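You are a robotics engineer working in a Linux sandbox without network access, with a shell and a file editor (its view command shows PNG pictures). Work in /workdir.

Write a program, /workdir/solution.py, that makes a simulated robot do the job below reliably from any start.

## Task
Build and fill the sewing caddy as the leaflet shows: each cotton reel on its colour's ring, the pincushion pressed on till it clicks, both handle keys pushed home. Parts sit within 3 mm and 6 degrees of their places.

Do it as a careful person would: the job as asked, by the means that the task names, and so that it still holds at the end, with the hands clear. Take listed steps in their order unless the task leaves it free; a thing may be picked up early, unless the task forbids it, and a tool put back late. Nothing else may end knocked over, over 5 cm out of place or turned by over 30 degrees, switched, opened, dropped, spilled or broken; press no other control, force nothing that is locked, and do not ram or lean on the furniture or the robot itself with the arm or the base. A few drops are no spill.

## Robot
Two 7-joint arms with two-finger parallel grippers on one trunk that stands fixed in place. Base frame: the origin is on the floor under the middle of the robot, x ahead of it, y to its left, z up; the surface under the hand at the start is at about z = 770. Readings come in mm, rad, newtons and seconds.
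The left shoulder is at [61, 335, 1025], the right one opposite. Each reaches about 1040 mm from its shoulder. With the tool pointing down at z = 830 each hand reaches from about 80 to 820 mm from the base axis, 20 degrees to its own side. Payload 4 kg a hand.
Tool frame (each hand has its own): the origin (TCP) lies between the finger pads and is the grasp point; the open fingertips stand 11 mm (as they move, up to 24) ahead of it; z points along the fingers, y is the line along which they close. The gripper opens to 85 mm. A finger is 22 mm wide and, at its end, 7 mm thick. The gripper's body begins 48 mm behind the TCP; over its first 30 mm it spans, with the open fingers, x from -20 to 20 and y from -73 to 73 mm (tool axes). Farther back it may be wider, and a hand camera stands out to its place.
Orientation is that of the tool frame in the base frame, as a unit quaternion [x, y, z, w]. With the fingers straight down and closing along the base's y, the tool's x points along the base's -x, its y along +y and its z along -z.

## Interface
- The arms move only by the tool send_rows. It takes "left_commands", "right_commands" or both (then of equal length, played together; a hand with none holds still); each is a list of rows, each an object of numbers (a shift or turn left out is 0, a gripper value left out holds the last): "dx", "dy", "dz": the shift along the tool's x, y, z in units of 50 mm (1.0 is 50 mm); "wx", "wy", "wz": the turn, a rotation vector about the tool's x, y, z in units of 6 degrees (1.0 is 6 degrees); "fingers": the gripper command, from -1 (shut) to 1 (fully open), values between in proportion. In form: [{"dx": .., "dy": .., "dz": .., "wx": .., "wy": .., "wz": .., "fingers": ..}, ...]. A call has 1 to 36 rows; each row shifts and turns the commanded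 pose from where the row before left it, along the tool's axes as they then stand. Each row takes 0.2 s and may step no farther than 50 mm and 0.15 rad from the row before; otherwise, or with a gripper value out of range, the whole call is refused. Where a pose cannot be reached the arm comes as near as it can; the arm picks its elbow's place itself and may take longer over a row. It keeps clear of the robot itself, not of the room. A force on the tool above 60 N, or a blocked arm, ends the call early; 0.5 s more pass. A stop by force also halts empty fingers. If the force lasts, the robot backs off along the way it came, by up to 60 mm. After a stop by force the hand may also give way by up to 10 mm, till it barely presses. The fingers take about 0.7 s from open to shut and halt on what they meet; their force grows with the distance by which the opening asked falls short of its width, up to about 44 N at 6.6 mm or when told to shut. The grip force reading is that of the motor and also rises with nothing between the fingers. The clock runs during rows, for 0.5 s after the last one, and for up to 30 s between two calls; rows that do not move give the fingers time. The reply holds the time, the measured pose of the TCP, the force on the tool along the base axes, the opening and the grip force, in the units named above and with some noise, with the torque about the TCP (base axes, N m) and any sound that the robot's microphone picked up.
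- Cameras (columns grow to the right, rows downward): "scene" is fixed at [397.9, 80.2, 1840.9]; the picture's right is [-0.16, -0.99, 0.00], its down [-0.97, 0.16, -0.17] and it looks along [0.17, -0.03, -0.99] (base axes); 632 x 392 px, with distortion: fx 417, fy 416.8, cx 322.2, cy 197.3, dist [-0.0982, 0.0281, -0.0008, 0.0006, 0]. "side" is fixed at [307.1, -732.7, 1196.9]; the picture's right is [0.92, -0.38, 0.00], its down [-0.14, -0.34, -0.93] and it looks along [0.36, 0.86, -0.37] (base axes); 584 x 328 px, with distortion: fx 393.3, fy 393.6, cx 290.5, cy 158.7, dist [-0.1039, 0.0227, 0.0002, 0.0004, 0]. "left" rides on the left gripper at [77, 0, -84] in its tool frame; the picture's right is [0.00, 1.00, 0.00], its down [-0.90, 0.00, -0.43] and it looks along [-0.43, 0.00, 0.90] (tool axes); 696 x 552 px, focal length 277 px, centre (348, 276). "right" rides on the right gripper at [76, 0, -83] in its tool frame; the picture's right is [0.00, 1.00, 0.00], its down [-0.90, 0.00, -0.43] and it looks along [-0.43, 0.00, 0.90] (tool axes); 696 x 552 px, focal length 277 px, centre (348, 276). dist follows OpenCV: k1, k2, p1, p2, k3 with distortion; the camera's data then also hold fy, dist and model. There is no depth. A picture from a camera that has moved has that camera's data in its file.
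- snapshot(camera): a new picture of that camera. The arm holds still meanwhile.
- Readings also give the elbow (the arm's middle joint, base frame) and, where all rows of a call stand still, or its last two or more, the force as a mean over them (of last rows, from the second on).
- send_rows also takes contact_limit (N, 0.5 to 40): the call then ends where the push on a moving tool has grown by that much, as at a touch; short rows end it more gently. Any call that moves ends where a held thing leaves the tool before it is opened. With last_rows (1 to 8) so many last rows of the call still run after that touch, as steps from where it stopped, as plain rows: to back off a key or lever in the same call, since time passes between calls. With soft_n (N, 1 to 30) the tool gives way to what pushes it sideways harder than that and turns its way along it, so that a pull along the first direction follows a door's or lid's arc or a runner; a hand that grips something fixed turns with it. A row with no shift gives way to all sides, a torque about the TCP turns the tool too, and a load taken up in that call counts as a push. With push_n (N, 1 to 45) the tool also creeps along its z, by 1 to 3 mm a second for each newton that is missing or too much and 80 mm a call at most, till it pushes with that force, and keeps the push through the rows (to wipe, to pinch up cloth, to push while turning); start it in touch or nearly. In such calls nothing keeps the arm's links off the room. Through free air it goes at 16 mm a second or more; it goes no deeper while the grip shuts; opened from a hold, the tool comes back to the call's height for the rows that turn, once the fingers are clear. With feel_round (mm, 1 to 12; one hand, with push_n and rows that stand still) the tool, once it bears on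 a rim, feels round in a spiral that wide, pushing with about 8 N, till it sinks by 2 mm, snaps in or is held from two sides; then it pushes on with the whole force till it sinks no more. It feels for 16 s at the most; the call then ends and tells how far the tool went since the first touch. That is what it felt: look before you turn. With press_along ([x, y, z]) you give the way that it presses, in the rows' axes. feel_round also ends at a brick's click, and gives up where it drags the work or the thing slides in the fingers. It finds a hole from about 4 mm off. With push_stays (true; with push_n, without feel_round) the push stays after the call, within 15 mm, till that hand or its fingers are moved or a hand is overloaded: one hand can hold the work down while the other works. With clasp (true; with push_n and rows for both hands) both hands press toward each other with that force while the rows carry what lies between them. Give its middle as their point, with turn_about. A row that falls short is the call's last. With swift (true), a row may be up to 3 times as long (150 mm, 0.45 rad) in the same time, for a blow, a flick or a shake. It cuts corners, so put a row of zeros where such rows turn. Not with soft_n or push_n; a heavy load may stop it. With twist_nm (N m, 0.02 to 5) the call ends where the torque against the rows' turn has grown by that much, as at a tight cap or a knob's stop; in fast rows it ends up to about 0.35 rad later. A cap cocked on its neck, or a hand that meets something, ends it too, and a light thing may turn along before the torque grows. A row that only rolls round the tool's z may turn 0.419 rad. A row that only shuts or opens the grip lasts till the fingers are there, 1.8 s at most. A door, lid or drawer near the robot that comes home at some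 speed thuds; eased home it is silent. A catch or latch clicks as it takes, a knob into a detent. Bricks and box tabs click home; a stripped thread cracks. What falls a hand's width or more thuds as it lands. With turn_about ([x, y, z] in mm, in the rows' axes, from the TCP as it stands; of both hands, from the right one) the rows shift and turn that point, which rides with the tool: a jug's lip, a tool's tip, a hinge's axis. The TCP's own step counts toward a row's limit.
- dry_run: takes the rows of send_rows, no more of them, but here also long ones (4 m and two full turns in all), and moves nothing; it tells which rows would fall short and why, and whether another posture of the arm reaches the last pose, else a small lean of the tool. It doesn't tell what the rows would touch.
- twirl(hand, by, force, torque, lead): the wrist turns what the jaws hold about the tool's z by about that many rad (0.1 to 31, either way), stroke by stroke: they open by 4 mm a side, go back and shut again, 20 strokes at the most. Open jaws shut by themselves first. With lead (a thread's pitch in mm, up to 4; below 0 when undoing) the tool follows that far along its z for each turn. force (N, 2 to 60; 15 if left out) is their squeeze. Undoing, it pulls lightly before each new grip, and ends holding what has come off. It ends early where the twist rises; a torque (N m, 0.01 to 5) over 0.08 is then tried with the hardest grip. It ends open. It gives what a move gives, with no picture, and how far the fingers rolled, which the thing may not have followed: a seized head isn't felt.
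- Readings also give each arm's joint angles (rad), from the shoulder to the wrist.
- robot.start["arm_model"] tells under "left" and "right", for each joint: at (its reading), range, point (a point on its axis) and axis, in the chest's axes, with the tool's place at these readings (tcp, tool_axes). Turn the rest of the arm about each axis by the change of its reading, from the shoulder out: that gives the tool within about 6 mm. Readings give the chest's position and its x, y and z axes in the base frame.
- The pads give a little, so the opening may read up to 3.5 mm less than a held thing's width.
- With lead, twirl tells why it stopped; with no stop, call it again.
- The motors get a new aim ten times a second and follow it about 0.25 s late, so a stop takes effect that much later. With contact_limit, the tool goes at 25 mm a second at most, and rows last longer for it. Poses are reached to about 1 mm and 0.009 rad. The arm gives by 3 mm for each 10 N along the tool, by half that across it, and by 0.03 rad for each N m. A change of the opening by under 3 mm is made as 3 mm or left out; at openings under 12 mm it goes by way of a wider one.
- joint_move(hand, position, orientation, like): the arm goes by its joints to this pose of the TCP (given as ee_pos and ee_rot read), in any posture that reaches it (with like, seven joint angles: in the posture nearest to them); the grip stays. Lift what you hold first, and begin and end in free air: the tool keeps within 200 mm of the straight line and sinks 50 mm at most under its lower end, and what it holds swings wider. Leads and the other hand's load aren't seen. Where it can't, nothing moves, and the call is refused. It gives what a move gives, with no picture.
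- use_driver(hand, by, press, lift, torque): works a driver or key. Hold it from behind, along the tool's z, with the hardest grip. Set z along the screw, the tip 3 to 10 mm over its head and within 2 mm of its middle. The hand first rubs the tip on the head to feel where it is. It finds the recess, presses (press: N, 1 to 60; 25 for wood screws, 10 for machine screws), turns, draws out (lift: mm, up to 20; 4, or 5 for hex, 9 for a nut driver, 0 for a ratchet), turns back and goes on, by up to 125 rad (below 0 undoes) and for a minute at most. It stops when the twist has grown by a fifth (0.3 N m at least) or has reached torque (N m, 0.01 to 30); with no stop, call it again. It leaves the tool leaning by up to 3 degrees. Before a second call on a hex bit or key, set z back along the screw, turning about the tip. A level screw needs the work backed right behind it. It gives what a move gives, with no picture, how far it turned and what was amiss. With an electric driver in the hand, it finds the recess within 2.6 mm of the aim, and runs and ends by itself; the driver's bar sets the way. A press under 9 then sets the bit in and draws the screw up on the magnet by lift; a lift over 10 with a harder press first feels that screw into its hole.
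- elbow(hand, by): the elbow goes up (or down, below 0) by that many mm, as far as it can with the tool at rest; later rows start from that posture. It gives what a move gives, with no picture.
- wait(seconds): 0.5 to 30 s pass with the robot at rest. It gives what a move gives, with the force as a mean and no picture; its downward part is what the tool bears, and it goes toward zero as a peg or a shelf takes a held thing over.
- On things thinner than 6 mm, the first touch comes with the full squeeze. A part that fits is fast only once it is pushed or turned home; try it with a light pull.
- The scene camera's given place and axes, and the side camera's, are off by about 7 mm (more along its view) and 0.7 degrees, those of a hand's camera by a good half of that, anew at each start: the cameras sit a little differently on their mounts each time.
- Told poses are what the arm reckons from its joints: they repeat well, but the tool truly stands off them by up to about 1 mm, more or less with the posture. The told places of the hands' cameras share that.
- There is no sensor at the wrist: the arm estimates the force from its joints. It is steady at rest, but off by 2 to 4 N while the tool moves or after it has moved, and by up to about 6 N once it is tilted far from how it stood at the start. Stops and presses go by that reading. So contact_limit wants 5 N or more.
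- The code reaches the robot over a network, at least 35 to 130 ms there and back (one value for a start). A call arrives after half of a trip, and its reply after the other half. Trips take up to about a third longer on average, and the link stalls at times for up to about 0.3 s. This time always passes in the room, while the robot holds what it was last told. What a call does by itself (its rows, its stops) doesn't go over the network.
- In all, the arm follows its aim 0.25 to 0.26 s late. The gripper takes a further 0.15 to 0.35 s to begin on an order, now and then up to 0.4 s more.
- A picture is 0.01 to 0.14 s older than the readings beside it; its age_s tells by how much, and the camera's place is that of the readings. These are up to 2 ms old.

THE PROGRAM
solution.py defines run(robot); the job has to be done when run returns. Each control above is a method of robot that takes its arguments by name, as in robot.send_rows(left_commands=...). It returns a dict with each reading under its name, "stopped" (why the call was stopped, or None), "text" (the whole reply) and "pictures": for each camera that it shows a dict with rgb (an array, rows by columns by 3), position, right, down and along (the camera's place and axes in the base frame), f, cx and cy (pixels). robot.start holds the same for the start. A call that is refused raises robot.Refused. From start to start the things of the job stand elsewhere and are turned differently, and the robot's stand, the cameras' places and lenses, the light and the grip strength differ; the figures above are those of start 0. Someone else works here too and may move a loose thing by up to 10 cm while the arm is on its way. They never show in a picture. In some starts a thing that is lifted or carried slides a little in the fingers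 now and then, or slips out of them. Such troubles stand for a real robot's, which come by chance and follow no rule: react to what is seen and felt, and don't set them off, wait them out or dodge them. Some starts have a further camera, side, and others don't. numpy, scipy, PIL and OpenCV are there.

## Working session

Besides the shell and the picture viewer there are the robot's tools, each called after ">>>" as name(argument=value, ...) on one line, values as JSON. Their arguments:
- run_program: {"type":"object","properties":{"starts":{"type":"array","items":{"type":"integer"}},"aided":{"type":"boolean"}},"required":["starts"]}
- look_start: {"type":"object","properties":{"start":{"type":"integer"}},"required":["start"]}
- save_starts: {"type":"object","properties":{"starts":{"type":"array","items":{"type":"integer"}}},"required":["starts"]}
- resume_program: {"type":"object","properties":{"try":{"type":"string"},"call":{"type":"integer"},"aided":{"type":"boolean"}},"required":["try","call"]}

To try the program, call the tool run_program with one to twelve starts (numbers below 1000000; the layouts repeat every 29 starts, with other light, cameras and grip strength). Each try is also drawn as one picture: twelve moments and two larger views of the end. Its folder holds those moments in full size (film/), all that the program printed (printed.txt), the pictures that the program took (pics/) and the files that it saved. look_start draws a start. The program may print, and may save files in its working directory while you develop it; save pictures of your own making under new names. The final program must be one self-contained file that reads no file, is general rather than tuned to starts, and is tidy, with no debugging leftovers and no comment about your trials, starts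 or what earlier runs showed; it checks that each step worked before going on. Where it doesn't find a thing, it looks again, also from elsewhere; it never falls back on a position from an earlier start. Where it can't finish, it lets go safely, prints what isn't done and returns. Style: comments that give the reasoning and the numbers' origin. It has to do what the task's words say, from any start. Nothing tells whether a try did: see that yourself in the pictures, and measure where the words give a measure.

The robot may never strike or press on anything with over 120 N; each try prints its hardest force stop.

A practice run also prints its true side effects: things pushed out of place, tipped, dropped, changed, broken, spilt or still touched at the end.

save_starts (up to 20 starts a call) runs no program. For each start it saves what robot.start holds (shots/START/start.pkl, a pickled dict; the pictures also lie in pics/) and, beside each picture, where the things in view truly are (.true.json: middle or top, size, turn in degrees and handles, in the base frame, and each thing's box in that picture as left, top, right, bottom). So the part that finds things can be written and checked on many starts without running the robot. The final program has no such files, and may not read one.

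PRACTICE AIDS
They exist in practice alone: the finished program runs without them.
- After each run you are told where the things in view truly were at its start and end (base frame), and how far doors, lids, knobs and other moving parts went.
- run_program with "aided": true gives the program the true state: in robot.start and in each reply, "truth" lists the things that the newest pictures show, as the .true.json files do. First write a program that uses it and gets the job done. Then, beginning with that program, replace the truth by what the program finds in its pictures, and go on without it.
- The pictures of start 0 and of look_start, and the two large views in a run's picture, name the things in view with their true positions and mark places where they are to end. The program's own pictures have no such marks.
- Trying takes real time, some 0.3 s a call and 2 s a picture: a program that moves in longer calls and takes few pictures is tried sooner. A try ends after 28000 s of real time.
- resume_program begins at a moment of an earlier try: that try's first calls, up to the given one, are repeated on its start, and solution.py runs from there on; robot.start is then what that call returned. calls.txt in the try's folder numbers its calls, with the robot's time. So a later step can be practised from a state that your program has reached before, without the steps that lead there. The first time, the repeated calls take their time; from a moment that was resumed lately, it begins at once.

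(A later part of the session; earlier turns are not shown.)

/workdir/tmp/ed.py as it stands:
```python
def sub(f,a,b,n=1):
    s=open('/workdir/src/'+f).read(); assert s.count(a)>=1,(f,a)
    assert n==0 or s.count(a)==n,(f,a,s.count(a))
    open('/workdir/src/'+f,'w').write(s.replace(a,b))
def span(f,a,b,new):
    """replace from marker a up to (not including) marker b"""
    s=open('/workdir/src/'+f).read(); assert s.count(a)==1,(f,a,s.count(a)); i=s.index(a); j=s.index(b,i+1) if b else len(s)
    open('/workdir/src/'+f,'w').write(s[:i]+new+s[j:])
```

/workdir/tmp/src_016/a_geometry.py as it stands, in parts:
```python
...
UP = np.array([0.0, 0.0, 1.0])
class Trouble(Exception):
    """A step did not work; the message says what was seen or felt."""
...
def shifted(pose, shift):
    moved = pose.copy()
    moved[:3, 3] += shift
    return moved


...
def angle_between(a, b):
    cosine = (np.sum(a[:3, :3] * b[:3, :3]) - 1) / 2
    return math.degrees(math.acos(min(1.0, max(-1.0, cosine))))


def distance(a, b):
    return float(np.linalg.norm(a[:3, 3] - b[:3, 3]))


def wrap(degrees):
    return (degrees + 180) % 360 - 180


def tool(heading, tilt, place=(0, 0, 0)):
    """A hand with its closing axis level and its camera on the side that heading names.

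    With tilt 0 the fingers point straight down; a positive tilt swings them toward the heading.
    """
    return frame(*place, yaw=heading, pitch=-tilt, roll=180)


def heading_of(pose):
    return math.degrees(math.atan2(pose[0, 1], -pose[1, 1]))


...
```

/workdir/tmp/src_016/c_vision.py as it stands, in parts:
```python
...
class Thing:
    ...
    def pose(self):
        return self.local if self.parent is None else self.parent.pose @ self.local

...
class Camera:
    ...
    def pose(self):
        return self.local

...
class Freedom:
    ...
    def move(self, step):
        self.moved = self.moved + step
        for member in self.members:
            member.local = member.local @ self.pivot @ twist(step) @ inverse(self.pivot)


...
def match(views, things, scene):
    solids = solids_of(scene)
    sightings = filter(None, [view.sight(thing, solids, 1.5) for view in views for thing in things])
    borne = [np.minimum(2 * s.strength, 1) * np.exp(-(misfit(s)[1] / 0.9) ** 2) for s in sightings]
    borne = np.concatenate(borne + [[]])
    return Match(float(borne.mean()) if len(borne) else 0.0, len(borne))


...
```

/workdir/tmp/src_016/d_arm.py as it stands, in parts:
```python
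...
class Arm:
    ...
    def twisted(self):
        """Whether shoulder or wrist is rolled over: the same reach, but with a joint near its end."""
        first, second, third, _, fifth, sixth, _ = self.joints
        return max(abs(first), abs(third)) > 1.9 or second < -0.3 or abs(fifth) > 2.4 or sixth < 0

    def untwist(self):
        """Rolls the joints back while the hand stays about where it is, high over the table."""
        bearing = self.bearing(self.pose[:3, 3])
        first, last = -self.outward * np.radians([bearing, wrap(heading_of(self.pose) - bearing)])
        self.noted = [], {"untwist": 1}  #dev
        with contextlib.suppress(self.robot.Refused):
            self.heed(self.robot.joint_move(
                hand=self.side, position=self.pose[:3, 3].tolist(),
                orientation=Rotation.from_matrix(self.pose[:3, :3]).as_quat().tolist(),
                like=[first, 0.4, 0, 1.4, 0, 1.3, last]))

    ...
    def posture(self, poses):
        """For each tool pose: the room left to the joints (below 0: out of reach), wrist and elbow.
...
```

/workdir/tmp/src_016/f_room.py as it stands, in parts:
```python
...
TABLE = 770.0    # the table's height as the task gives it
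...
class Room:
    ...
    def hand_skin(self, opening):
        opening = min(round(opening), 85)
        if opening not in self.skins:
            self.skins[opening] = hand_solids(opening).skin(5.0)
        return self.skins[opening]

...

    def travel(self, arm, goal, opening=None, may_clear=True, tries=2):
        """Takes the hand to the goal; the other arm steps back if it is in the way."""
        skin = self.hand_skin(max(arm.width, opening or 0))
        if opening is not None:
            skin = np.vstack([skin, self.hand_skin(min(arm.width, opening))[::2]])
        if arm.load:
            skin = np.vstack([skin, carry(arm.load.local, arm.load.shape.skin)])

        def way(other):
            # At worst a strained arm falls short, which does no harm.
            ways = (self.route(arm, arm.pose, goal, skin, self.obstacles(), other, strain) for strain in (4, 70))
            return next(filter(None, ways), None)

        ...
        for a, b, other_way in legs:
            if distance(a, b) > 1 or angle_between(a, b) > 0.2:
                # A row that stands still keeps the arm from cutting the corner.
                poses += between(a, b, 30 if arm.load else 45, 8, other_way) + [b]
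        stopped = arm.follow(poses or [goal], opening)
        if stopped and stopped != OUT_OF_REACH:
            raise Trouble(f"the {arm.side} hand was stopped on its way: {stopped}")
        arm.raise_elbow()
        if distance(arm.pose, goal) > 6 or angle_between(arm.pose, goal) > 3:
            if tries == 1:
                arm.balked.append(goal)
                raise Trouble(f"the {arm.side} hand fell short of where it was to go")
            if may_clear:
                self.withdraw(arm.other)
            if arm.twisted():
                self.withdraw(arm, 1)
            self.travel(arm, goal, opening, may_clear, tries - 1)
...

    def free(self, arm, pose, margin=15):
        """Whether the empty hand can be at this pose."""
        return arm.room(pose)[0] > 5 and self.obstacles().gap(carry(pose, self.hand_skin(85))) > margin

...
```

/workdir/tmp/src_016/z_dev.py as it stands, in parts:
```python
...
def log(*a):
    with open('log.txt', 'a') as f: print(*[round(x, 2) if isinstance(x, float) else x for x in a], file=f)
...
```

```bash
cd /workdir && cat src/g_look.py
```

```text
# ---------------------------------------------------------------- finding the kit

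# By how many mm and degrees a fit may move a part that is in its place, lies flat or leans.
# A round part's roll can't be seen, so it is held.
FITTED, FLAT = (1, 1), ((3, 3, 0.4), (0.1, 0.1, 4))
LEANING, LEANING_LYING, LEANING_STANDING = (2, 5), (2, (0.05, 4, 4)), (2, (6, 6, 0.05))


def on_table(stand):
    """The pose of the base or of a rack, set level on the table."""
    (x, y, _), along = stand.pose[:3, 3], stand.pose[:3, 0]
    return frame(x, y, TABLE - stand.shape.skin[:, 2].min(), math.degrees(math.atan2(along[1], along[0])))


class Bench(Room):
    """Keeps track of the kit with the hand cameras."""

    def riders(self, thing):
        return [part for part in self.parts if part.parent is thing and part.known]

    def glance(self, arm, point, askew, tilt, away):
        """A view of the point with the hand heading askew of its bearing, or None if it can't be had."""
        for more in (0, 12, -12, 25, -25):
            pose = arm.facing(point, arm.bearing(point) + askew, tilt + more, away + 2 * max(more, 0))
            if self.free(arm, pose):
                try:
                    self.travel(arm, pose)
                    return View(arm)
                except Trouble as trouble:
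                    log("glance", trouble)  #dev
                    continue
        return None

    def hunt(self, thing, views, arms, yaws=range(0, 360, 3), play=1.0):
        """Finds a thing that stands level anywhere on the table, with further views if need be."""
        group = [thing] + self.riders(thing)
        known = [other for other in self.things if other not in group]
        further = ((arm, np.array([x, y * arm.outward, TABLE]))
                   for x, y in ((660, 330), (560, 60), (760, 150), (520, 460)) for arm in arms)
        before = thing.local
        while True:
            for view in filter(None, views):
                ahead = view.pose[:3, :3] @ [0, -0.45, 1]
                centre = view.eye + ahead * (TABLE - view.eye[2]) / min(ahead[2], -0.6)
                plane = frame(*centre[:2], before[2, 3])
                fields = [(view, view.edge_field(plane[:3, 3], 1.8, known))]
                poses = search(fields, group, plane, frame(), (240, 360), 3, yaws, 6)
                found = choose([view], group, poses, known + group, (8, 8, play), (0.1, 0.1, 5))
                log("hunt", thing.name, found, show(thing.pose))  #dev
                if found.score > 0.5 and found.count > 0.2 * len(thing.shape.edges) + 40:
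                    thing.known = True
                    return
                thing.local = before
            arm, point = next(further, (None, None))
            if arm is None:
                raise Trouble(f"the {thing.name} is nowhere to be seen")
            views = [self.glance(arm, point, 0, 30, 430)]

    def calibrate(self, arm):
        """Works out how the camera really sits on the hand, from views all round the base."""
        for _ in range(3):
            views = [self.glance(arm, self.base.pose[:3, 3], *vantage) for vantage in (
                (55, 12, 320), (25, 42, 330), (0, 5, 370), (-25, 42, 330), (-60, 12, 320))]
            views = [view for view in views if view]
            # From above, a camera that sits farther back looks much like a base that lies lower.
            mount = Freedom(views, 6, 0.7)
            self.base.local = on_table(self.base)
            freedoms = [mount, Freedom([self.base], (10, 10, 0.5), (0.1, 0.1, 3))]
            fit(views, [self.base], freedoms + [Freedom([view], 0.25, 0.05) for view in views],
                [self.base], (14, 8, 4, 2, 1.25))
            scores = [match([view], [self.base], [self.base]).score for view in views]
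            log("calibrate", arm.side, mount.moved * [1, 1, 1, 57.3, 57.3, 57.3], np.round(scores, 2), show(self.base.pose))  #dev
            if len(views) > 2 and min(scores) > 0.6:
                arm.mount = arm.mount @ twist(mount.moved)
                return
            self.hunt(self.base, views[::-1], [arm], play=8)
        raise Trouble(f"the {arm.side} camera's views of the base don't agree")

    def leaflet(self, views):
        """The leaflet as an obstacle: a wide pale sheet that leans back from the far side."""
        xs, ys = np.arange(620, 1000, 5.0), np.arange(-450, 450, 5.0)
        grid = np.stack(np.meshgrid(xs, ys, TABLE, indexing="ij"), -1).reshape(-1, 3)
        pale = np.zeros(len(grid), bool)
        for view in views:
            lab = view.read(view.lab, view.project(grid).reshape(len(xs), -1, 2)).reshape(-1, 3)
            pale |= (lab[:, 0] > 60) & (np.hypot(lab[:, 1], lab[:, 2]) < 16) & view.shows(grid, solids_of(self.things))
        rows = np.flatnonzero(pale.reshape(len(xs), -1).sum(1) > 30)
        edge = xs[rows[0]] - 10 if len(rows) else xs[-1] - 50
        log("leaflet", edge)  #dev
        return box(0, 80, -450, 450, 0, 330).at(frame(edge, 0, TABLE, pitch=24))

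    def tint(self, views, thing, points):
        """The colour at a thing's points: its hue, which shade leaves alone, as a vector; white has little."""
        found = [view.colour(carry(thing.pose, points), solids_of(self.things + [thing])) for view in views]
        light, a, b = np.median([lab for lab in found if lab is not None] or [(100, 0, 0)], 0)
        return np.array([a, b]) / max(math.hypot(a, b), 0.7 * light, 1)

    def sort_reels(self, views):
        """Gives each reel the seat on the ring that is nearest to its thread in colour."""
        reels = [part for part in self.parts if part.shape is REEL]
        seats = [reel.seat for reel in reels]
        for askew in (0, 45, -45):
            views += filter(None, [self.glance(self.arms[1], self.racks[0].pose[:3, 3], askew, 30, 380)])
            rings = np.array([self.tint(views, self.base, carry(seat, RING)) for seat in seats])
            threads = np.array([self.tint(views, reel, THREAD) for reel in reels])
            unlike = np.linalg.norm(threads[:, None] - rings, axis=2)
            pairs = linear_sum_assignment(unlike)
            log("colours", unlike[pairs], pairs[1])  #dev
            # Neighbouring colours, red and yellow or yellow and green, lie about 0.8 apart.
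            if np.sort(unlike[pairs])[-2] < 0.5:
                for i, j in zip(*pairs):
                    reels[i].seat, reels[i].tint = seats[j], threads[i]
                return
        raise Trouble("the reels' colours don't match the rings'")

    def survey(self):
        """Finds the base, the racks and the parts, and calibrates both cameras on the base."""
        # Until all is found, the hands keep above the tallest part: a racked upright, 157 mm.
        self.fixed = box(200, 1500, -1200, 1200, 0, TABLE + 160)
        for arm in self.arms:
            # Heading along the forearm, the camera is on the far side and the wrist can turn both ways.
            x, y, _ = arm.pose[:3, 3] - arm.elbow
            arm.follow(between(arm.pose, tool(math.degrees(math.atan2(y, x)), 0, arm.pose[:3, 3]), 45, 8))
            if arm.twisted():
                arm.untwist()
            arm.raise_elbow()
        views = []
        for arm in self.arms[::-1]:
            self.travel(arm, tool(0, 30, (arm.shoulder[0] + 380, 230 * arm.outward, TABLE + 310)))
            views.insert(0, View(arm))
        self.hunt(self.base, views, self.arms, play=8)
        for arm in self.arms:
            self.calibrate(arm)
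        for view in views:
            view.local = view.tool @ view.arm.mount
        for rack, order in zip(self.racks, (-1, 1)):
            for part in self.parts:
                part.known |= part.parent is rack and part.shape is not UPRIGHT
            self.hunt(rack, views[::order], self.arms[::order])
        # An upright stands either in its socket or loose on the table.
        uprights = [part for part in self.parts if part.shape is UPRIGHT]
        views.append(self.glance(self.arms[0], carry(self.racks[1].pose, [-60, 40, 40]), 0, 40, 380))
        views = [view for view in views if view]
        for part in uprights:
            found = choose(views[::2], [part], [part.pose], self.things + [part], (1, 1, 0.5), (0.3, 0.3, 1))
            log("racked", found)  #dev
            part.known = found.score > 0.45
        for part in uprights:
            if not part.known:
                part.put(frame(z=TABLE), None)
                self.hunt(part, views[::-1], self.arms, range(0, 180, 10), 0.5)
        self.sort_reels(views)
        self.fixed = box(200, 1500, -1200, 1200, 0, TABLE) + self.leaflet(views)

    def measure(self, thing, views):
        """Fits a thing to the views near where it should be."""
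        if not isinstance(thing, Part):
            thing.local = on_table(thing)
            fit(views, [thing] + self.riders(thing), [Freedom([thing], (3, 3, 0.7), (0.1, 0.1, 1.5))], self.things)
            return match(views, [thing], self.things)
        if thing.parent and thing.local[2, 3] < -5:
            play = (0.3, 0.3, 0.1), (0.1, 0.1, 0.3)    # a socket holds its part
        else:
            play = (3, 3, 0.2), (0.1, 0.1, 3)
        return choose(views, [thing], [thing.pose], self.things, *play, thing.pivot())

    def review(self, views, focus):
        """Measures a part and what it stands on, and checks its neighbours.

        Someone may have moved any of them.  Returns whether all are where they were.
        """
        still = True
        for thing in self.things:
            apart = np.linalg.norm(thing.skin()[:, :2] - focus.middle()[:2], axis=1).min()
            if thing.parent in (self.base, *self.arms) or apart > 130:
                continue
            local, pose = thing.local, thing.pose
            found = self.measure(thing, views)
            log("review", thing.name, found, show(thing.local)) if thing in (focus, focus.parent) or found.score < 0.3 and found.count > 19 else 0  #dev
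            missing = found.score < 0.27 and found.count >= (12 if thing is focus else 25)
            if missing or thing not in (focus, focus.parent):
                thing.local = local
            if missing and thing is focus:
                keep_state(self, views, thing)  #dev
                thing.lose()
                raise Trouble(f"the {thing.name} isn't where it was")
            if missing and not thing.doubted:
                keep_state(self, views, thing)  #dev
                if isinstance(thing, Part):
                    self.spot(thing, thing.middle(), 290)
                else:
                    self.hunt(thing, views, self.arms)
                thing.doubted = distance(pose, thing.pose) < 5
                return False
            still &= distance(pose, thing.pose) < 5 and angle_between(pose, thing.pose) < 6
        keep_state(self, views, focus)  #dev
        return still

    def top_under(self, point):
        """The height of the base, its pocket's floor, the rack or the table under the point."""
        stands = solids_of([self.base, *self.racks])
        heights = TABLE + np.array([36, 26, 24, 20])
        return next((z for z in heights if stands.gap(np.array([[*point[:2], z - 0.5]])) < 0), TABLE)

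    def guesses(self, part, views, point, span):
        """Where the views suggest that a lost part is, as (poses, parent, rest, play)."""
        known = [thing for thing in self.things if thing is not part]
        fields = [(view, view.edge_field(point, 1.2, known)) for view in views]
        radius = np.linalg.norm(part.shape.skin - part.shape.middle, axis=1).max()
        # It may have slid back to where it came from, or on into its seat.
        rack, place = part.berth
        yield [rack.pose @ place], rack, part.kind.rests[0], FITTED
        seats = [part.short_of(self.base.pose @ part.seat, short) for short in np.arange(0, part.kind.travel, 5)]
        yield seats, self.base, part.kind.rests[0], FITTED
        if part.origin:
            yield [part.origin[0]], None, part.origin[1], FLAT
        for rest in part.kind.rests:
            part.rest = rest
            yaws = np.arange(0, rest.period, min(10, math.degrees(4 / radius)))
            for height in TABLE + np.array([0, 24, 36]):
                poses = search(fields, [part], frame(*point[:2], height), rest.pose, (span, span), 2, yaws, 8)
                drops = [self.top_under(carry(pose, part.shape.middle)) - height for pose in poses]
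                yield [shifted(pose, z * UP) for pose, z in zip(poses, drops) if abs(z) < 5], None, rest, FLAT
            # A stout round part looks quite different once its axis slopes.
            slopes = (0, -35, 35) if part.shape in (RIBBON, THIMBLE, CUSHION, REEL) and rest.period > ROUND else (0,)
            plane, leaning = frame(*point[:2], TABLE + 30), []
            for (view, edges), slope in itertools.product(fields, slopes):
                sloping = frame(pitch=slope) @ rest.pose
                for pose in search([(view, edges)], [part], plane, sloping, (span, span), 2, yaws, 3):
                    part.put(pose, None)
                    leaning.append(lean(fields, part, pose @ part.pivot(), view.eye))
            play = LEANING_STANDING if rest.period == ROUND else LEANING_LYING if part.shape.flanks else LEANING
            yield leaning, None, rest, play

    def recognise(self, part, views, point, span, least):
        """Takes the best guess that scores at least so much; returns whether there is one."""
        obstacles, scene = self.obstacles(part), [thing for thing in self.things if thing is not part] + [part]
        before = part.pose, part.parent, part.rest
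        best = 3.0, *before    # under 3 standard deviations it may be anything
        for poses, parent, rest, play in self.guesses(part, views, point, span):
            for pose in poses:
                part.rest = rest
                found = choose(views, [part], [pose], scene, *play, part.pivot())
                if found.score > 0.4 and part.shape in (PIN, UPRIGHT, BAR) and rest.period > ROUND:
                    found = choose(views, [part], lengthwise(part), scene, *play, part.pivot())
                # The less a guess assumes, the less evidence it needs.
                worth = found.evidence + 0.7 * (rest is before[2]) - 0.7 * (play not in (FITTED, FLAT))
                worth -= 1.5 * sum(math.dist(part.middle(), phantom) < 6 for phantom in part.phantoms)
                # It has to touch something, and to lean by less than 55 degrees from this rest.
                resting = parent or abs(obstacles.gap(part.skin())) < 3 and (part.pose @ part.pivot())[2, 2] > 0.57
                log("   spot", part.name, found, "%.1f" % worth, "gap %.1f" % obstacles.gap(part.skin()), part.kind.rests.index(rest), "lean" * (play not in (FITTED, FLAT)), parent and parent.name, show(part.pose @ part.pivot())) if found.score > 0.42 and worth > best[0] - 1 else 0  #dev
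                if found.score > least and worth > best[0] and resting and self.same_colour(part, views):
                    best = worth, part.pose, parent, rest
        worth, pose, parent, part.rest = best
        part.put(pose, parent)
        log("SPOT", part.name, "%.1f" % worth, match(views, [part], scene), show(part.pose @ part.pivot()), part.kind.rests.index(part.rest), parent and parent.name)  #dev
        keep_state(self, views, part)  #dev
        return worth > 3

    def same_colour(self, part, views):
        return part.tint is None or math.dist(self.tint(views, part, THREAD), part.tint) < 0.55

    def spot(self, part, point, away, least=0.48):
        """Looks round the point for the part, from three sides; returns whether it is there."""
        point, views = np.append(point[:2], TABLE + 20), []
        for arm in self.arms[::1 if point[1] > 0 else -1]:
            if len(views) < 2:
                views += filter(None, [self.glance(arm, point, askew, tilt, away) for askew, tilt in ((50, 30), (0, 0), (-50, 30))])
        found = len(views) > 1 and any(self.recognise(part, views, point, span, least) for span in (120, 240))
        part.known |= found
        return found

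    def seek(self, part):
        """Looks for a lost part where it was last, then all over the table from higher up."""
        last = part.middle()
        places = [np.array([x, y, last[2]]) for x in (440, 700) for y in (-420, -140, 140, 420)]
        places.sort(key=lambda place: math.dist(place, last))
        # Half in a pocket, or on wood of its own colour, a part shows fewer of its edges.
        if not (self.spot(part, last, 290) or self.spot(part, last, 240, 0.42)
                or any(self.spot(part, place, 370) for place in places)):
            raise Stuck(f"the {part.name} is nowhere to be seen")

    def post_watcher(self, watcher, part, along, tried=()):
        """Brings a hand to where its camera best sees the part, if it can along the given line.

        It keeps 25 degrees from the directions of the views already tried.
        """
        solids, holder = solids_of(self.things), watcher.other.solids()
        foot, across = part.pose[:3, 3], unit(np.cross(along, UP))
        poses = np.array([watcher.pose] + [watcher.facing(foot, heading, tilt, away) for heading in range(0, 360, 15)
                                           for tilt in (45, 60, -40, -55) for away in (215, 260, 320)])
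        obstacles, skin, rated = self.obstacles(), self.hand_skin(watcher.width), []
        for k in np.flatnonzero(watcher.room(poses) > 10):
            pose = poses[k]
            if obstacles.gap(carry(pose, skin[::3])) < 22 or self.apart(watcher, pose, skin, holder) < 45:
                continue
            camera = Camera(watcher, pose, holder + hand_solids(watcher.width).at(pose))
            if any(unit(foot - camera.eye) @ unit(foot - view.eye) > 0.9 for view in tried):
                continue
            points, ways = camera.visible_edges(part, solids)
            # How many pixels each edge moves for a millimetre across, and for one upward.
            rays = points - camera.eye
            slopes = unit(np.cross(rays, ways)) * camera.focal / np.linalg.norm(rays, axis=1, keepdims=True)
            worth = np.log(1 + np.sum((slopes @ across) ** 2)) + 0.3 * np.log(1 + np.sum(slopes[:, 2] ** 2))
            worth += 1.5 * abs(unit(foot - camera.eye) @ along)
            rated.append((worth + (0.6 if k == 0 else -angle_between(pose, watcher.pose) / 300), k))
        for _, k in sorted(rated, reverse=True)[:6]:
            try:
                if k:
                    self.travel(watcher, poses[k], may_clear=False)
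                return
            except Trouble as trouble:
                log("watcher", trouble)  #dev
                if not part.known:
                    raise

    def in_hand(self, arm, part, views):
        """Fits the held part to the holder's and the watcher's views; it may have slid."""
        # Between the pads a part can slide and turn only in their plane.
        pads = arm.pose @ frame(z=fingertip(arm.width) - 8, roll=90)
        fields = [(view, view.edge_field(part.middle(), 0.9, [])) for view in views]
        slid = [pose for some in (fields, fields[1:])
                for pose in search(some, [part], pads, inverse(pads) @ part.pose, (21, 21), 1.5, range(-60, 61, 3), 5)]
        play = (1.5, 1.5, 0.3), (0.25, 0.25, 1.5), inverse(part.pose) @ pads
        held = choose(views, [part], [part.pose], self.things, *play)
        local = part.local
        choose(views, [part], slid + [part.pose], self.things, *play)
        other = choose(views, [part], lengthwise(part), self.things, *play)
        log("  slid?", held, "%.1f" % held.evidence, other, "%.1f" % other.evidence, show(inverse(pads) @ part.pose @ inverse(local) @ inverse(arm.pose) @ pads)) if other.evidence > held.evidence + 0.3 else 0  #dev
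        if other.evidence < held.evidence + 1:
            part.local = local
        return match(views[1:], [part], self.things)

    def line_up(self, arm, part):
        """Measures how the part lies in the fingers and where the base is, in the same pictures."""
        tried = []
        for _ in range(3):
            self.post_watcher(arm.other, part, arm.pose[:3, 1], tried)
            views = [View(arm), View(arm.other)]
            base = self.measure(self.base, views[:1])
            if base.score < 0.35 and base.count > 60:
                self.hunt(self.base, views, [arm.other])
                return
            # The holding hand's camera sets the frame; the other arm's readings may be off from it.
            freedoms = [Freedom([self.base], (3, 3, 1.5), (0.1, 0.1, 1.5)), Freedom(views[1:], 1.5, 0.3)]
            fit(views, [self.base], freedoms, self.things)
            nominal = part.local  #dev
            found = self.in_hand(arm, part, views)
            pads = arm.pose @ frame(z=fingertip(arm.width) - 8, roll=90)  #dev
            log("line_up", part.name, "base", show(self.base.pose), [match([v], [self.base], self.things) for v in views], "held", show(inverse(pads) @ part.pose @ inverse(nominal) @ inverse(arm.pose) @ pads), [match([v], [part], self.things) for v in views])  #dev
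            keep_state(self, views, part)  #dev
            if found.score > 0.42 and found.count >= 10:
                return
            tried.append(views[1])

    def proudness(self, part):
        """How far before its seat the pictures show the part; it counts as lost if they don't show it."""
        arm = min(self.arms, key=lambda arm: -distance(arm.pose, part.pose))
        camera = Camera(arm, arm.pose, arm.solids() + arm.other.solids())
        if len(camera.visible_edges(part, solids_of(self.things))[0]) < 15:
            self.post_watcher(arm, part, part.pose[:3, 1])
        views = [View(arm), View(arm.other)]
        fit(views, [self.base], [Freedom([view], 2, 0.3) for view in views], self.things)
        seat, expected = self.base.pose @ part.seat, part.pose
        play = (2 if part.shape is KEY else 0.5, 0.5, 1 if part.shape is KEY else 2), (0.5, 0.5, 0.5)
        found = choose(views, [part], [expected], self.things, *play)
        local = part.local
        poses = [part.short_of(seat, short) for short in np.arange(0, part.kind.travel + 3, 4)]
        if choose(views, [part], poses, self.things, *play).evidence < found.evidence + 1:
            part.local = local
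        found = match(views, [part], self.things)
        x, _, z = (inverse(seat) @ part.pose)[:3, 3]
        log("CHECK", part.name, [match([v], [part], self.things) for v in views], show(inverse(seat) @ part.pose))  #dev
        keep_state(self, views, part)  #dev
        proud = -x if part.shape is KEY else z
        part.put(part.short_of(seat, max(proud, 0)), self.base)
        if found.score < 0.27:
            part.lose()
            raise Trouble(f"the {part.name} isn't in its seat")
        return proud
```

```bash
cd /workdir && W=600 ./R 16 50 688 716 | grep -v ' l ' ; grep -n '^470\|^ *470' runs/016_start50/calls.txt | cut -c1-400; grep -c untwist runs/016_start*/log.txt; grep -h untwist runs/016_start*/log.txt | cut -c1-250
```

```text
 . 454 r 36 [ 562. -180.5 1017.2] err [-0.2 0. 25.2] 0.40 F [ 2.6 2.9 -0.8] w 36.3 0.0 room 21 elb 174 q [-0.9 0.7 -1. 2. -1. 0.5 2. ] t 756.7 1317 
 . 455 r 2 [ 562.5 -179.2 992.6] F [ 2.4 1.6 -0.5] w 36.3 0.0 room 12 elb 191 q [-0.9 0.7 -1. 2. -1. 0.4 2.1] t 758.5 1319 
 . 456 r 0 {'elbow': 191} [ 562.3 -179.1 992. ] F [ 2.8 2.6 -1.3] w 36.3 0.1 room 12 elb 17 q [-0.3 0.5 -0.1 2. -1.4 0.9 2.4] t 761.1 1323 
 view 128 left
 view 129 right
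 slid? 0.67/327 16.7 0.68/327 17.0 (0.00 -0.01 -0.01 | 0.00 -0.14 -0.37)
line_up handle bar base (648.79 -28.67 805.79 | 14.06 -0.11 -0.08) [0.80/146, 0.87/391] held (0.15 -0.70 0.29 | 0.02 -0.22 -0.34) [0.66/86, 0.67/241]
DOWN handle bar 1 [ 0.18 -0.59 0.45] short 0
PRESSED handle bar 9 0.27 [-2.4 -0.2 8.6]
 view 130 right
 view 131 left
CHECK handle bar [0.79/205, 0.74/103] (0.07 -0.87 0.03 | 0.10 0.34 -0.54)
===== key
plan key right tilt 35 w 16 cost 9.7 head -2 
 . 470 r 23 [473.6 292.2 867.6] err [ 0.2 -0.1 0.6] 0.40 F [1.1 2.4 0.7] w 26.5 0.0 room 36 elb 57 q [-1.8 -1.1 -2.7 0.8 -2.9 -1. 1.8] t 786.4 1366 
 view 132 right
review wood rack 0.82/165 (674.56 274.80 795.42 | -92.04 -0.08 0.02)
review key 0.81/93 (-10.01 -105.73 -0.03 | 89.71 -0.01 -0.01)
 . 472 r 3 [555.3 290.5 849. ] err [-0.2 1.3 0.6] 0.27 F [ 1.9 1.8 -0.3] w 26.5 0.1 room 15 elb 38 q [-2. -1.2 -2.8 0.5 -2.9 -1.1 2. ] t 788.5 1369 
 view 133 right
470:470 786.4 s send_rows
runs/016_start43/log.txt:0
runs/016_start45/log.txt:0
runs/016_start46/log.txt:0
runs/016_start47/log.txt:0
runs/016_start48/log.txt:1
runs/016_start49/log.txt:0
runs/016_start50/log.txt:1
runs/016_start51/log.txt:1
runs/016_start52/log.txt:0
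runs/016_start53/log.txt:0
runs/016_start54/log.txt:0
runs/016_start55/log.txt:1
   . 495 r 0 {'untwist': 1} [ 461.  -430.4 1039.3]  F [ 0.  -1.2  0.8] w 36.8 0.1 room 65 elb 13 q [-0.3  0.3 -0.1  1.6  0.   1.3  0. ] t 771.7 1429 
   . 67 r 0 {'untwist': 1} [ 461.5 -429.7 1040.1]  F [ 0.7  1.2 -0.7] w 85.0 0.0 room 64 elb 17 q [-0.3  0.3 -0.1  1.6  0.   1.3  0. ] t 121.8 196 
   . 141 r 0 {'untwist': 1} [ 460.  -430.2 1038.7]  F [ 0.2  0.8 -0.6] w 24.8 0.2 room 66 elb 18 q [-0.4  0.3 -0.1  1.6  0.   1.3  0. ] t 249.1 440 
   . 195 l 0 {'untwist': 1} [ 459.8  429.5 1040. ]  F [-0.8  1.1  0.3] w 50.1 0.1 room 65 elb 18 q [-0.4  0.3 -0.1  1.6  0.   1.3 -0. ] t 363.7 656 
```

```bash
cd /workdir && cat src/z_dev.py; cat dev.py; cat kin.py
```

```text
import pickle, time, traceback
np.set_printoptions(suppress=True, precision=2, linewidth=250)
_T0 = time.time()
_VIEWS = []
_CALLS = [0]
def log(*a):
    with open('log.txt', 'a') as f: print(*[round(x, 2) if isinstance(x, float) else x for x in a], file=f)
def show(T):
    return "(%.2f %.2f %.2f | %.2f %.2f %.2f)" % (*T[:3, 3], *Rotation.from_matrix(T[:3, :3]).as_euler('ZYX', degrees=True))
def log_send(arm, reply):
    rows, options = arm.noted
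    goal = getattr(arm, 'goal', None); arm.goal = None
    extra = [l for l in reply['text'].split('\n') if not l.startswith(('left_', 'right_', 'chest', 'time_s', 'left joints', 'right joints'))]
    err = '' if goal is None else 'err %s %.2f' % ((arm.pose - goal)[:3, 3].round(1), angle_between(arm.pose, goal))
    r, w, e = arm.posture(arm.pose)
    extra = [x.replace("the force on the tool changed by as much as was asked; the commanded pose now lies on the row's line, as far along as the tool got", 'CONTACT') for x in extra]
    log('   .', _CALLS[0], arm.side[0], len(rows), {k: v for k, v in options.items() if k != 'press_along'} or '', arm.pose[:3, 3].round(1), err, 'F', arm.force, 'w', arm.width, reply[arm.side + '_grasp_force'],
        'room %.0f elb %.0f' % (r[0], np.linalg.norm(e[0] - arm.elbow)), 'q', np.round(arm.joints, 1), 't', reply['time_s'], '%.0f' % (time.time() - _T0), extra or '')
def keep_view(view):
    view.number = len(_VIEWS); _VIEWS.append(1)
    log('   view', view.number, view.arm.side)
    pickle.dump(dict(call=_CALLS[0], tool=view.tool, local=view.local, side=view.arm.side, width=view.arm.width,
                     robot=(view.robot.poses, view.robot.halves, view.robot.rounds)), open('v%03d.pkl' % view.number, 'wb'))
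_SHAPES = {id(v): k for k, v in list(globals().items()) if isinstance(v, Shape)}
def keep_state(job, views, part):
    T = [job.base, *job.racks, *job.parts]
    pickle.dump(dict(views=[(v.number, v.local) for v in views], part=T.index(part), table=TABLE, fixed=(job.fixed.poses, job.fixed.halves, job.fixed.rounds),
                     arms=[dict(mount=a.mount, hold=a.hold, load=T.index(a.load) if a.load else None, clicked=a.clicked) for a in job.arms],
                     more=[dict(known=t.known, **(dict(done=t.done, seat=t.seat, rest=t.kind.rests.index(t.rest), tint=t.tint, origin=t.origin and (t.origin[0], t.kind.rests.index(t.origin[1]))) if isinstance(t, Part) else {})) for t in T],
                     things=[(t.name, _SHAPES[id(t.shape)], t.pose, T.index(t.parent) if t.parent in T else getattr(t.parent, 'side', None)) for t in T]),
                open('s%03d.pkl' % views[0].number if views else 'x%03d.pkl' % _CALLS[0], 'wb'))
def log_trouble(job, trouble):
    log('TROUBLE', trouble, 'call', _CALLS[0])
    keep_state(job, [], job.parts[0])
def log_end(job):
    log('RESULT', [p.name for p in job.parts if not p.done])
def give_way(job, step):
    for p in step:
        if not p.done:
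            log('GAVE UP', p.name)
            if not p.known: p.put(frame(0, 2000, 0), None); p.known = True
    return step[0].shape not in (UPRIGHT, BAR)
DROP = {}
_RNG = [None]
def picked(arm):
    part = arm.load
    if _RNG[0] is None: _RNG[0] = np.random.default_rng(int(abs(arm.robot.start['left_ee_pos'][0] * 10 + arm.robot.start['pictures']['left']['position'][1] * 100)))
    arm.countdown = None
    if not hasattr(part, 'tested'):
        part.tested = True
        if _RNG[0].random() < DROP.get(part.name, 0): arm.countdown = int(_RNG[0].integers(2, 17))
_send = Arm.send
def _dropping(arm, rows, **options):
    n = getattr(arm, 'countdown', None)
    if n is None or not arm.load or options: arm.countdown = None; return _send(arm, rows, **options)
    if n >= len(rows): arm.countdown -= len(rows); return _send(arm, rows, **options)
    arm.countdown = None
    rows = [dict(r) for r in rows[:n + 2]]; rows[n]['fingers'] = min((arm.hold + 8) / 42.5 - 1, 1.0)
    log('DROPPING', arm.load.name, n)
    _send(arm, rows + [{}] * 2)
    return _send(arm, [{'fingers': -1}])
Arm.send = _dropping
class _Counted:
    def __init__(self, robot): self._r = robot
    def __getattr__(self, k):
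        f = getattr(self._r, k)
        if k in ('start', 'Refused'): return f
        def g(*a, **kw):
            _CALLS[0] += 1
            return f(*a, **kw)
        return g
_run = run
def run(robot):
    try: _run(_Counted(robot))
    except Exception:
        log(traceback.format_exc()); print(traceback.format_exc()[-600:])
    log('END real', time.time() - _T0, 'cpu', time.process_time())
# offline helpers: loads the program's parts into one namespace
import glob,pickle,sys,time,json
for _f in sorted(glob.glob('/workdir/src/[a-y]_*.py')): exec(compile(open(_f).read(),_f,'exec'))
np.set_printoptions(suppress=True,precision=2,linewidth=170)
def load(f): return pickle.load(open(f,'rb'))
from ef import tile
def gamma(im,g=.7): return np.clip((im/255.)**g*1.15*255,0,255).astype(np.uint8)
def overlay(view,rgb,things,scene,crop=None,s=2,pad=25):
    sol=solids_of(scene);S=[x for x in (view.sight(t,sol,1.5) for t in things) if x]
    if crop is None:
        u=np.vstack([view.project(carry(t.pose,t.shape.skin)) for t in things[:1]])
        lo=np.clip(u.min(0)-pad,0,view.size-20).astype(int);hi=np.clip(u.max(0)+pad,lo+20,view.size).astype(int);crop=(lo[1],hi[1],lo[0],hi[0])
    im=cv2.resize(gamma(rgb[crop[0]:crop[1],crop[2]:crop[3],::-1]),None,fx=s,fy=s,interpolation=cv2.INTER_CUBIC)
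    for x in S:
        P,e,_=misfit(x)
        for p,ee,k in zip((view.project(P)-[crop[2],crop[0]]+.5)*s-.5,e,x.strength):
            cv2.circle(im,(int(round(p[0])),int(round(p[1]))),1,(0,255,0) if k>.2 and abs(ee)<.7 else (0,0,255),-1)
    return im
def log(*a): print(*[round(x,2) if isinstance(x,float) else x for x in a])
def show(T): return "(%.2f %.2f %.2f | %.2f %.2f %.2f)" % (*T[:3, 3], *Rotation.from_matrix(T[:3, :3]).as_euler('ZYX', degrees=True))
def keep_view(v): pass
def keep_state(*a): pass
class _A:
    lens=(276.8,np.array([347.5,275.5]),np.array([696,552]));mount=np.eye(4)
def piclist(D): return sorted([f for f in glob.glob(D+'/pics/*.png') if f.endswith(('left.png','right.png')) and not f.split('/')[-1].startswith('000_')],key=lambda f:int(f.split('/')[-1].split('_')[0]))
def getview(D,n):
    d=load(f'{D}/v{n:03d}.pkl');v=View.__new__(View);Camera.__init__(v,_A,d['tool'],Solids(*d['robot']));v.local=d['local'];v.side=d['side'];v.width=d['width'];v.number=n
    v.rgb=cv2.imdecode(d['png'],1) if 'png' in d else cv2.imread(piclist(D)[n])[:,:,::-1].copy();rgb=np.minimum(v.rgb/np.percentile(v.rgb,99.8),1).astype(np.float32);v.lab=cv2.GaussianBlur(cv2.cvtColor(rgb,cv2.COLOR_RGB2Lab),(0,0),.6);return v
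def getstate(D,n):
    d=load(f'{D}/s{n:03d}.pkl');V=[]
    for k,l in d['views']: v=getview(D,k);v.local=l;V.append(v)
    T=[Thing(a,globals()[b],c) for a,b,c,_ in d['things']]
    for t,(_,_,c,p) in zip(T,d['things']):
        t.holder=p if isinstance(p,str) else None
        if isinstance(p,int): t.put(c,T[p])
    p=T[d['part']] if d['part'] is not None else None
    if 'more' in d: T=[t for t,m in zip(T,d['more']) if m['known'] or t is p]
    return V,T,p
def rundir(n,s=None): return sorted(glob.glob(f'/workdir/runs/{n:03d}_*'+('' if s is None else f'start{s}')))[0]
class Rb:
    def __init__(s,k): s.start=load(f'/workdir/shots/{k%29}/start.pkl')
def getjob(D,n):
    """a Job in the saved state n, with its views and the part in focus"""
    d=load(f'{D}/s{n:03d}.pkl' if n>=0 else f'{D}/x{-n:03d}.pkl');j=Job(Rb(int(D.split('start')[-1])));T=[j.base,*j.racks,*j.parts]
    for t,(_,_,pose,par),m in zip(T,d['things'],d['more']):
        t.put(pose,T[par] if isinstance(par,int) else None);t.known=m['known']
        if 'seat' in m: t.seat,t.done,t.rest,t.tint=m['seat'],m['done'],t.kind.rests[m['rest']],m.get('tint');t.origin=m['origin'] and (m['origin'][0],t.kind.rests[m['origin'][1]])
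    j.fixed=Solids(*d['fixed']);V=[]
    for a,m in zip(j.arms,d['arms']): a.mount=m['mount']
    for k,l in d['views']: v=getview(D,k);v.local=l;V.append(v)
    return j,V,T[d['part']]
import numpy as np
from scipy.spatial.transform import Rotation as Rot
def rodr(a,t):
    K=np.array([[0,-a[2],a[1]],[a[2],0,-a[0]],[-a[1],a[0],0]])
    return np.eye(3)+np.sin(t)*K+(1-np.cos(t))*K@K
class Kin:
    def __init__(s,start,side):
        m=start['arm_model'][side];C=np.array(start['chest axes']).T;o=np.array(start['chest position'])
        s.q0=np.array(m['at']);s.lim=np.array(m['range']);s.pt=np.array(m['point'])@C.T+o
        s.ax=np.array(m['axis'])@C.T;s.ax/=np.linalg.norm(s.ax,axis=1)[:,None]
        s.tcp=C@np.array(m['tcp'])+o;s.R0=C@np.array(m['tool_axes']).T
    def fk(s,q):
        R=np.eye(3);t=np.zeros(3);P=[];A=[]
        for i in range(7):
            P.append(R@s.pt[i]+t);A.append(R@s.ax[i])
            Ri=rodr(s.ax[i],q[i]-s.q0[i]);t=t+R@(s.pt[i]-Ri@s.pt[i]);R=R@Ri
        return R@s.tcp+t,R@s.R0,np.array(P),np.array(A)
```

```bash
cd /workdir && sed -n 466,472p runs/016_start50/calls.txt; cat > t16.py <<'EOF'
import re,glob,sys,numpy as np
# find the calls in which an arm became twisted
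for f in sorted(glob.glob('runs/01[3-9]_*/log.txt')+glob.glob('runs/02*_*/log.txt')):
    last={};tprev=0
    for n,l in enumerate(open(f),1):
        m=re.match(r'   \. (\d+) ([lr]) (\d+) .*?\[([^]]*)\].* room (-?\d+) elb (\d+) q \[([^]]*)\] t ([\d.]+)',l)
        if not m: continue
        q=np.array(m[7].split(),float);s=m[2];t=float(m[8])
        tw=max(abs(q[0]),abs(q[2]))>1.9 or q[1]<-.3 or abs(q[4])>2.4 or q[5]<0
        if s in last and tw and not last[s][0]:
            print(f[5:-8],n,s,'rows',m[3],'dt %.1f'%(t-tprev),'from',last[s][2],last[s][1],'room',last[s][3],'to',np.array(m[4].split(),float).round(),q,'room',m[5],'elb',m[6],'OOR' if 'out of reach' in l else '')
        last[s]=(tw,q,np.array(m[4].split(),float).round(),m[5]);tprev=t
EOF
python3 t16.py | sed 's/  */ /g'
```

```text
466 775.1 s send_rows
467 775.2 s snapshot
468 775.4 s snapshot
469 779.4 s send_rows
470 786.4 s send_rows
471 786.5 s snapshot
472 788.5 s send_rowsTraceback (most recent call last):
  File "/workdir/t16.py", line 9, in <module>
    tw=max(abs(q[0]),abs(q[2]))>1.9 or q[1]<-.3 or abs(q[4])>2.4 or q[5]<0
                                                       ~^^^
IndexError: index 4 is out of bounds for axis 0 with size 4
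```

```bash
cd /workdir && sed -i 's/        q=np.array(m\[7\].split(),float);s=m\[2\];t=float(m\[8\])/        q=np.array(m[7].split(),float);s=m[2];t=float(m[8])\n        if len(q)<7: continue/' t16.py && python3 t16.py | sed 's/  */ /g'
```

```text
015_start41 27 r rows 9 dt 2.7 from [ 517. -75. 1087.] [ 0.9 0.5 0.6 1.2 -0.3 1.5 0.2] room 50 to [378. -60. 961.] [ 2.2 0.5 1.4 2.3 0.3 0.2 -1.1] room 40 elb 170 
015_start42 106 r rows 16 dt 8.6 from [ 493. -342. 1063.] [ 1.9 -0.2 1.8 1.8 0.3 1. -0.3] room 20 to [650. -46. 860.] [ 2.7 -1.4 1.7 1.4 0.8 0.9 0.8] room 52 elb 279 
015_start42 1849 r rows 10 dt 2.8 from [ 408. -259. 1049.] [ 1.8 -0.2 1.7 1.9 -0.1 1.1 1.2] room 13 to [ 407. -155. 1074.] [ 2.7 -0.3 2. 1.6 0.3 1.4 -0.3] room 55 elb 86 
016_start45 278 l rows 19 dt 4.6 from [ 459. 430. 1042.] [-0. 0.3 0.3 1.6 -0.1 1.3 0.1] room 64 to [624. 117. 869.] [-0.4 0.9 -0.9 1.9 -0.8 -0.1 1.6] room 12 elb 182 
016_start46 595 l rows 12 dt 3.5 from [ 461. 431. 1039.] [ 0.2 0.3 0.6 1.6 -0.2 1.3 0.2] room 64 to [502. -23. 908.] [ 1.5 0.6 0.9 2.1 0.3 -0.1 -1. ] room 19 elb 142 
016_start48 683 r rows 22 dt 5.5 from [503. 61. 955.] [ 1.3 0.7 0.1 1.7 1.2 1. -2.3] room 20 to [610. -21. 972.] [ 0.3 0.6 0.2 1.6 2. -0.9 -1.3] room 75 elb 21 
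016_start50 61 r rows 0 dt 4.0 from [565. -56. 875.] [ 1.3 0.8 0.9 2. 0.1 -0. -0.9] room 11 to [566. -56. 875.] [ 1.1 0.6 0.5 2. -1.3 -0.3 0.6] room 11 elb 77 
016_start50 711 r rows 23 dt 7.0 from [ 562. -179. 992.] [-0.3 0.5 -0.1 2. -1.4 0.9 2.4] room 12 to [474. 292. 868.] [-1.8 -1.1 -2.7 0.8 -2.9 -1. 1.8] room 36 elb 57 
016_start51 94 r rows 25 dt 7.3 from [ 730. -166. 857.] [-0.3 1.3 -0.4 0.8 -0.7 1.3 2. ] room 44 to [534. 37. 867.] [ 1.5 0.8 0.8 1.9 -2.5 -0.2 1.5] room 26 elb 145 
016_start55 257 l rows 0 dt 5.3 from [618. 174. 876.] [-0.6 0.8 -0.9 2. -0.6 -0. 1.4] room 13 to [618. 174. 876.] [-0.4 0.7 -0.5 2. 1.4 -0.2 -0.6] room 14 elb 104 OOR
016_start55 640 r rows 11 dt 4.2 from [735. 13. 959.] [ 0.2 1.1 0.2 0.7 -1.1 1.4 -1.4] room 32 to [ 389. 104. 1026.] [ 2.1 0.6 1.5 1.9 -0.8 0.6 -2.9] room 27 elb 218 
```

```bash
cd /workdir/tmp && cat ed.py && cat > e1.py <<'EOF'
from ed import *
span('f_room', '    def travel(self, arm, goal, opening=None, may_clear=True, tries=2):', '        skin = self.hand_skin(max(arm.width', '''    def drive(self, arm, goal, opening=None, may_clear=True):
        """Moves the hand to the goal, and returns whether it got there.  The other arm may have to step back."""
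''')
span('f_room', '        if distance(arm.pose, goal) > 6 or angle_between(arm.pose, goal) > 3:', '    def free(self', '''        return distance(arm.pose, goal) < 6 and angle_between(arm.pose, goal) < 3

    def travel(self, arm, goal, opening=None, may_clear=True):
        """Takes the hand to the goal, with a fresh start if it falls short or rolls over on the way."""
        if self.drive(arm, goal, opening, may_clear) and (arm.load or not arm.twisted()):
            return
        if may_clear:
            self.withdraw(arm.other)
        if arm.twisted():
            self.withdraw(arm)
        if not self.drive(arm, goal, opening, may_clear):
            arm.balked.append(goal)
            raise Trouble(f"the {arm.side} hand fell short of where it was to go")

    def withdraw(self, arm):
        """Draws the arm back to its own side, above everything on the table."""
        goal = tool(12 * arm.outward, 0, arm.shoulder * [1, 1, 0] + (400, 100 * arm.outward, TABLE + 270))
        if distance(arm.pose, goal) > 20 and not self.drive(arm, goal, may_clear=False):
            arm.move(shifted(arm.pose, (goal - arm.pose)[2, 3] * UP), step=30)
        # A move by the joints may sink by 50 mm, and the tallest part is 157 mm high.
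        if (arm.twisted() or distance(arm.pose, goal) > 20) and arm.pose[2, 3] > TABLE + 220:
            arm.untwist(goal)

''')
span('d_arm', '    def untwist(self):', '        self.noted = [], {"untwist"', '''    def untwist(self, goal):
        """Goes by the joints to a pose high over the table, and there into the plainest posture."""
        bearing = self.bearing(goal[:3, 3])
        first, last = -self.outward * np.radians([bearing, wrap(heading_of(goal) - bearing)])
''')
sub('d_arm', 'position=self.pose[:3, 3].tolist(),\n                orientation=Rotation.from_matrix(self.pose[:3, :3])', 'position=goal[:3, 3].tolist(),\n                orientation=Rotation.from_matrix(goal[:3, :3])')
sub('g_look', 'arm.untwist()', 'arm.untwist(arm.pose)')
EOF
python3 e1.py; cd ..; grep -n "tries\|untwist" src/*.py
```

```text
def sub(f,a,b,n=1):
    s=open('/workdir/src/'+f).read(); assert s.count(a)>=1,(f,a)
    assert n==0 or s.count(a)==n,(f,a,s.count(a))
    open('/workdir/src/'+f,'w').write(s.replace(a,b))
def span(f,a,b,new):
    """replace from marker a up to (not including) marker b"""
    s=open('/workdir/src/'+f).read(); assert s.count(a)==1,(f,a,s.count(a)); i=s.index(a); j=s.index(b,i+1) if b else len(s)
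    open('/workdir/src/'+f,'w').write(s[:i]+new+s[j:])
src/d_arm.py:96:    def untwist(self):
src/d_arm.py:100:        self.noted = [], {"untwist": 1}  #dev
src/f_room.py:119:    def travel(self, arm, goal, opening=None, may_clear=True, tries=2):
src/f_room.py:151:            if tries == 1:
src/f_room.py:158:            self.travel(arm, goal, opening, may_clear, tries - 1)
src/f_room.py:160:    def withdraw(self, arm, tries=2):
src/f_room.py:164:            self.travel(arm, goal, may_clear=False, tries=tries)
src/f_room.py:166:            arm.untwist()
src/g_look.py:125:                arm.untwist()Traceback (most recent call last):
  File "/workdir/tmp/e1.py", line 2, in <module>
    span('f_room', '    def travel(self, arm, goal, opening=None, may_clear=True, tries=2):', '        skin = self.hand_skin(max(arm.width', '''    def drive(self, arm, goal, opening=None, may_clear=True):
    ~~~~^^^^^^^^^^^^^^^^^^^^^^^^^^^^^^^^^^^^^^^^^^^^^^^^^^^^^^^^^^^^^^^^^^^^^^^^^^^^^^^^^^^^^^^^^^^^^^^^^^^^^^^^^^^^^^^^^^^^^^^^^^^^^^^^^^^^^^^^^^^^^^^^^^^^^^^^^^^^^^^^^^^^^^^^^^^^^^^^^^^^^^^^^^^^^^^^^^^^^
            """Moves the hand to the goal, and returns whether it got there.  The other arm may have to step back."""
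            ^^^^^^^^^^^^^^^^^^^^^^^^^^^^^^^^^^^^^^^^^^^^^^^^^^^^^^^^^^^^^^^^^^^^^^^^^^^^^^^^^^^^^^^^^^^^^^^^^^^^^^^^^
    ''')
    ^^^^
  File "/workdir/tmp/ed.py", line 7, in span
    s=open('/workdir/src/'+f).read(); assert s.count(a)==1,(f,a,s.count(a)); i=s.index(a); j=s.index(b,i+1) if b else len(s)
      ~~~~^^^^^^^^^^^^^^^^^^^
FileNotFoundError: [Errno 2] No such file or directory: '/workdir/src/f_room'
```

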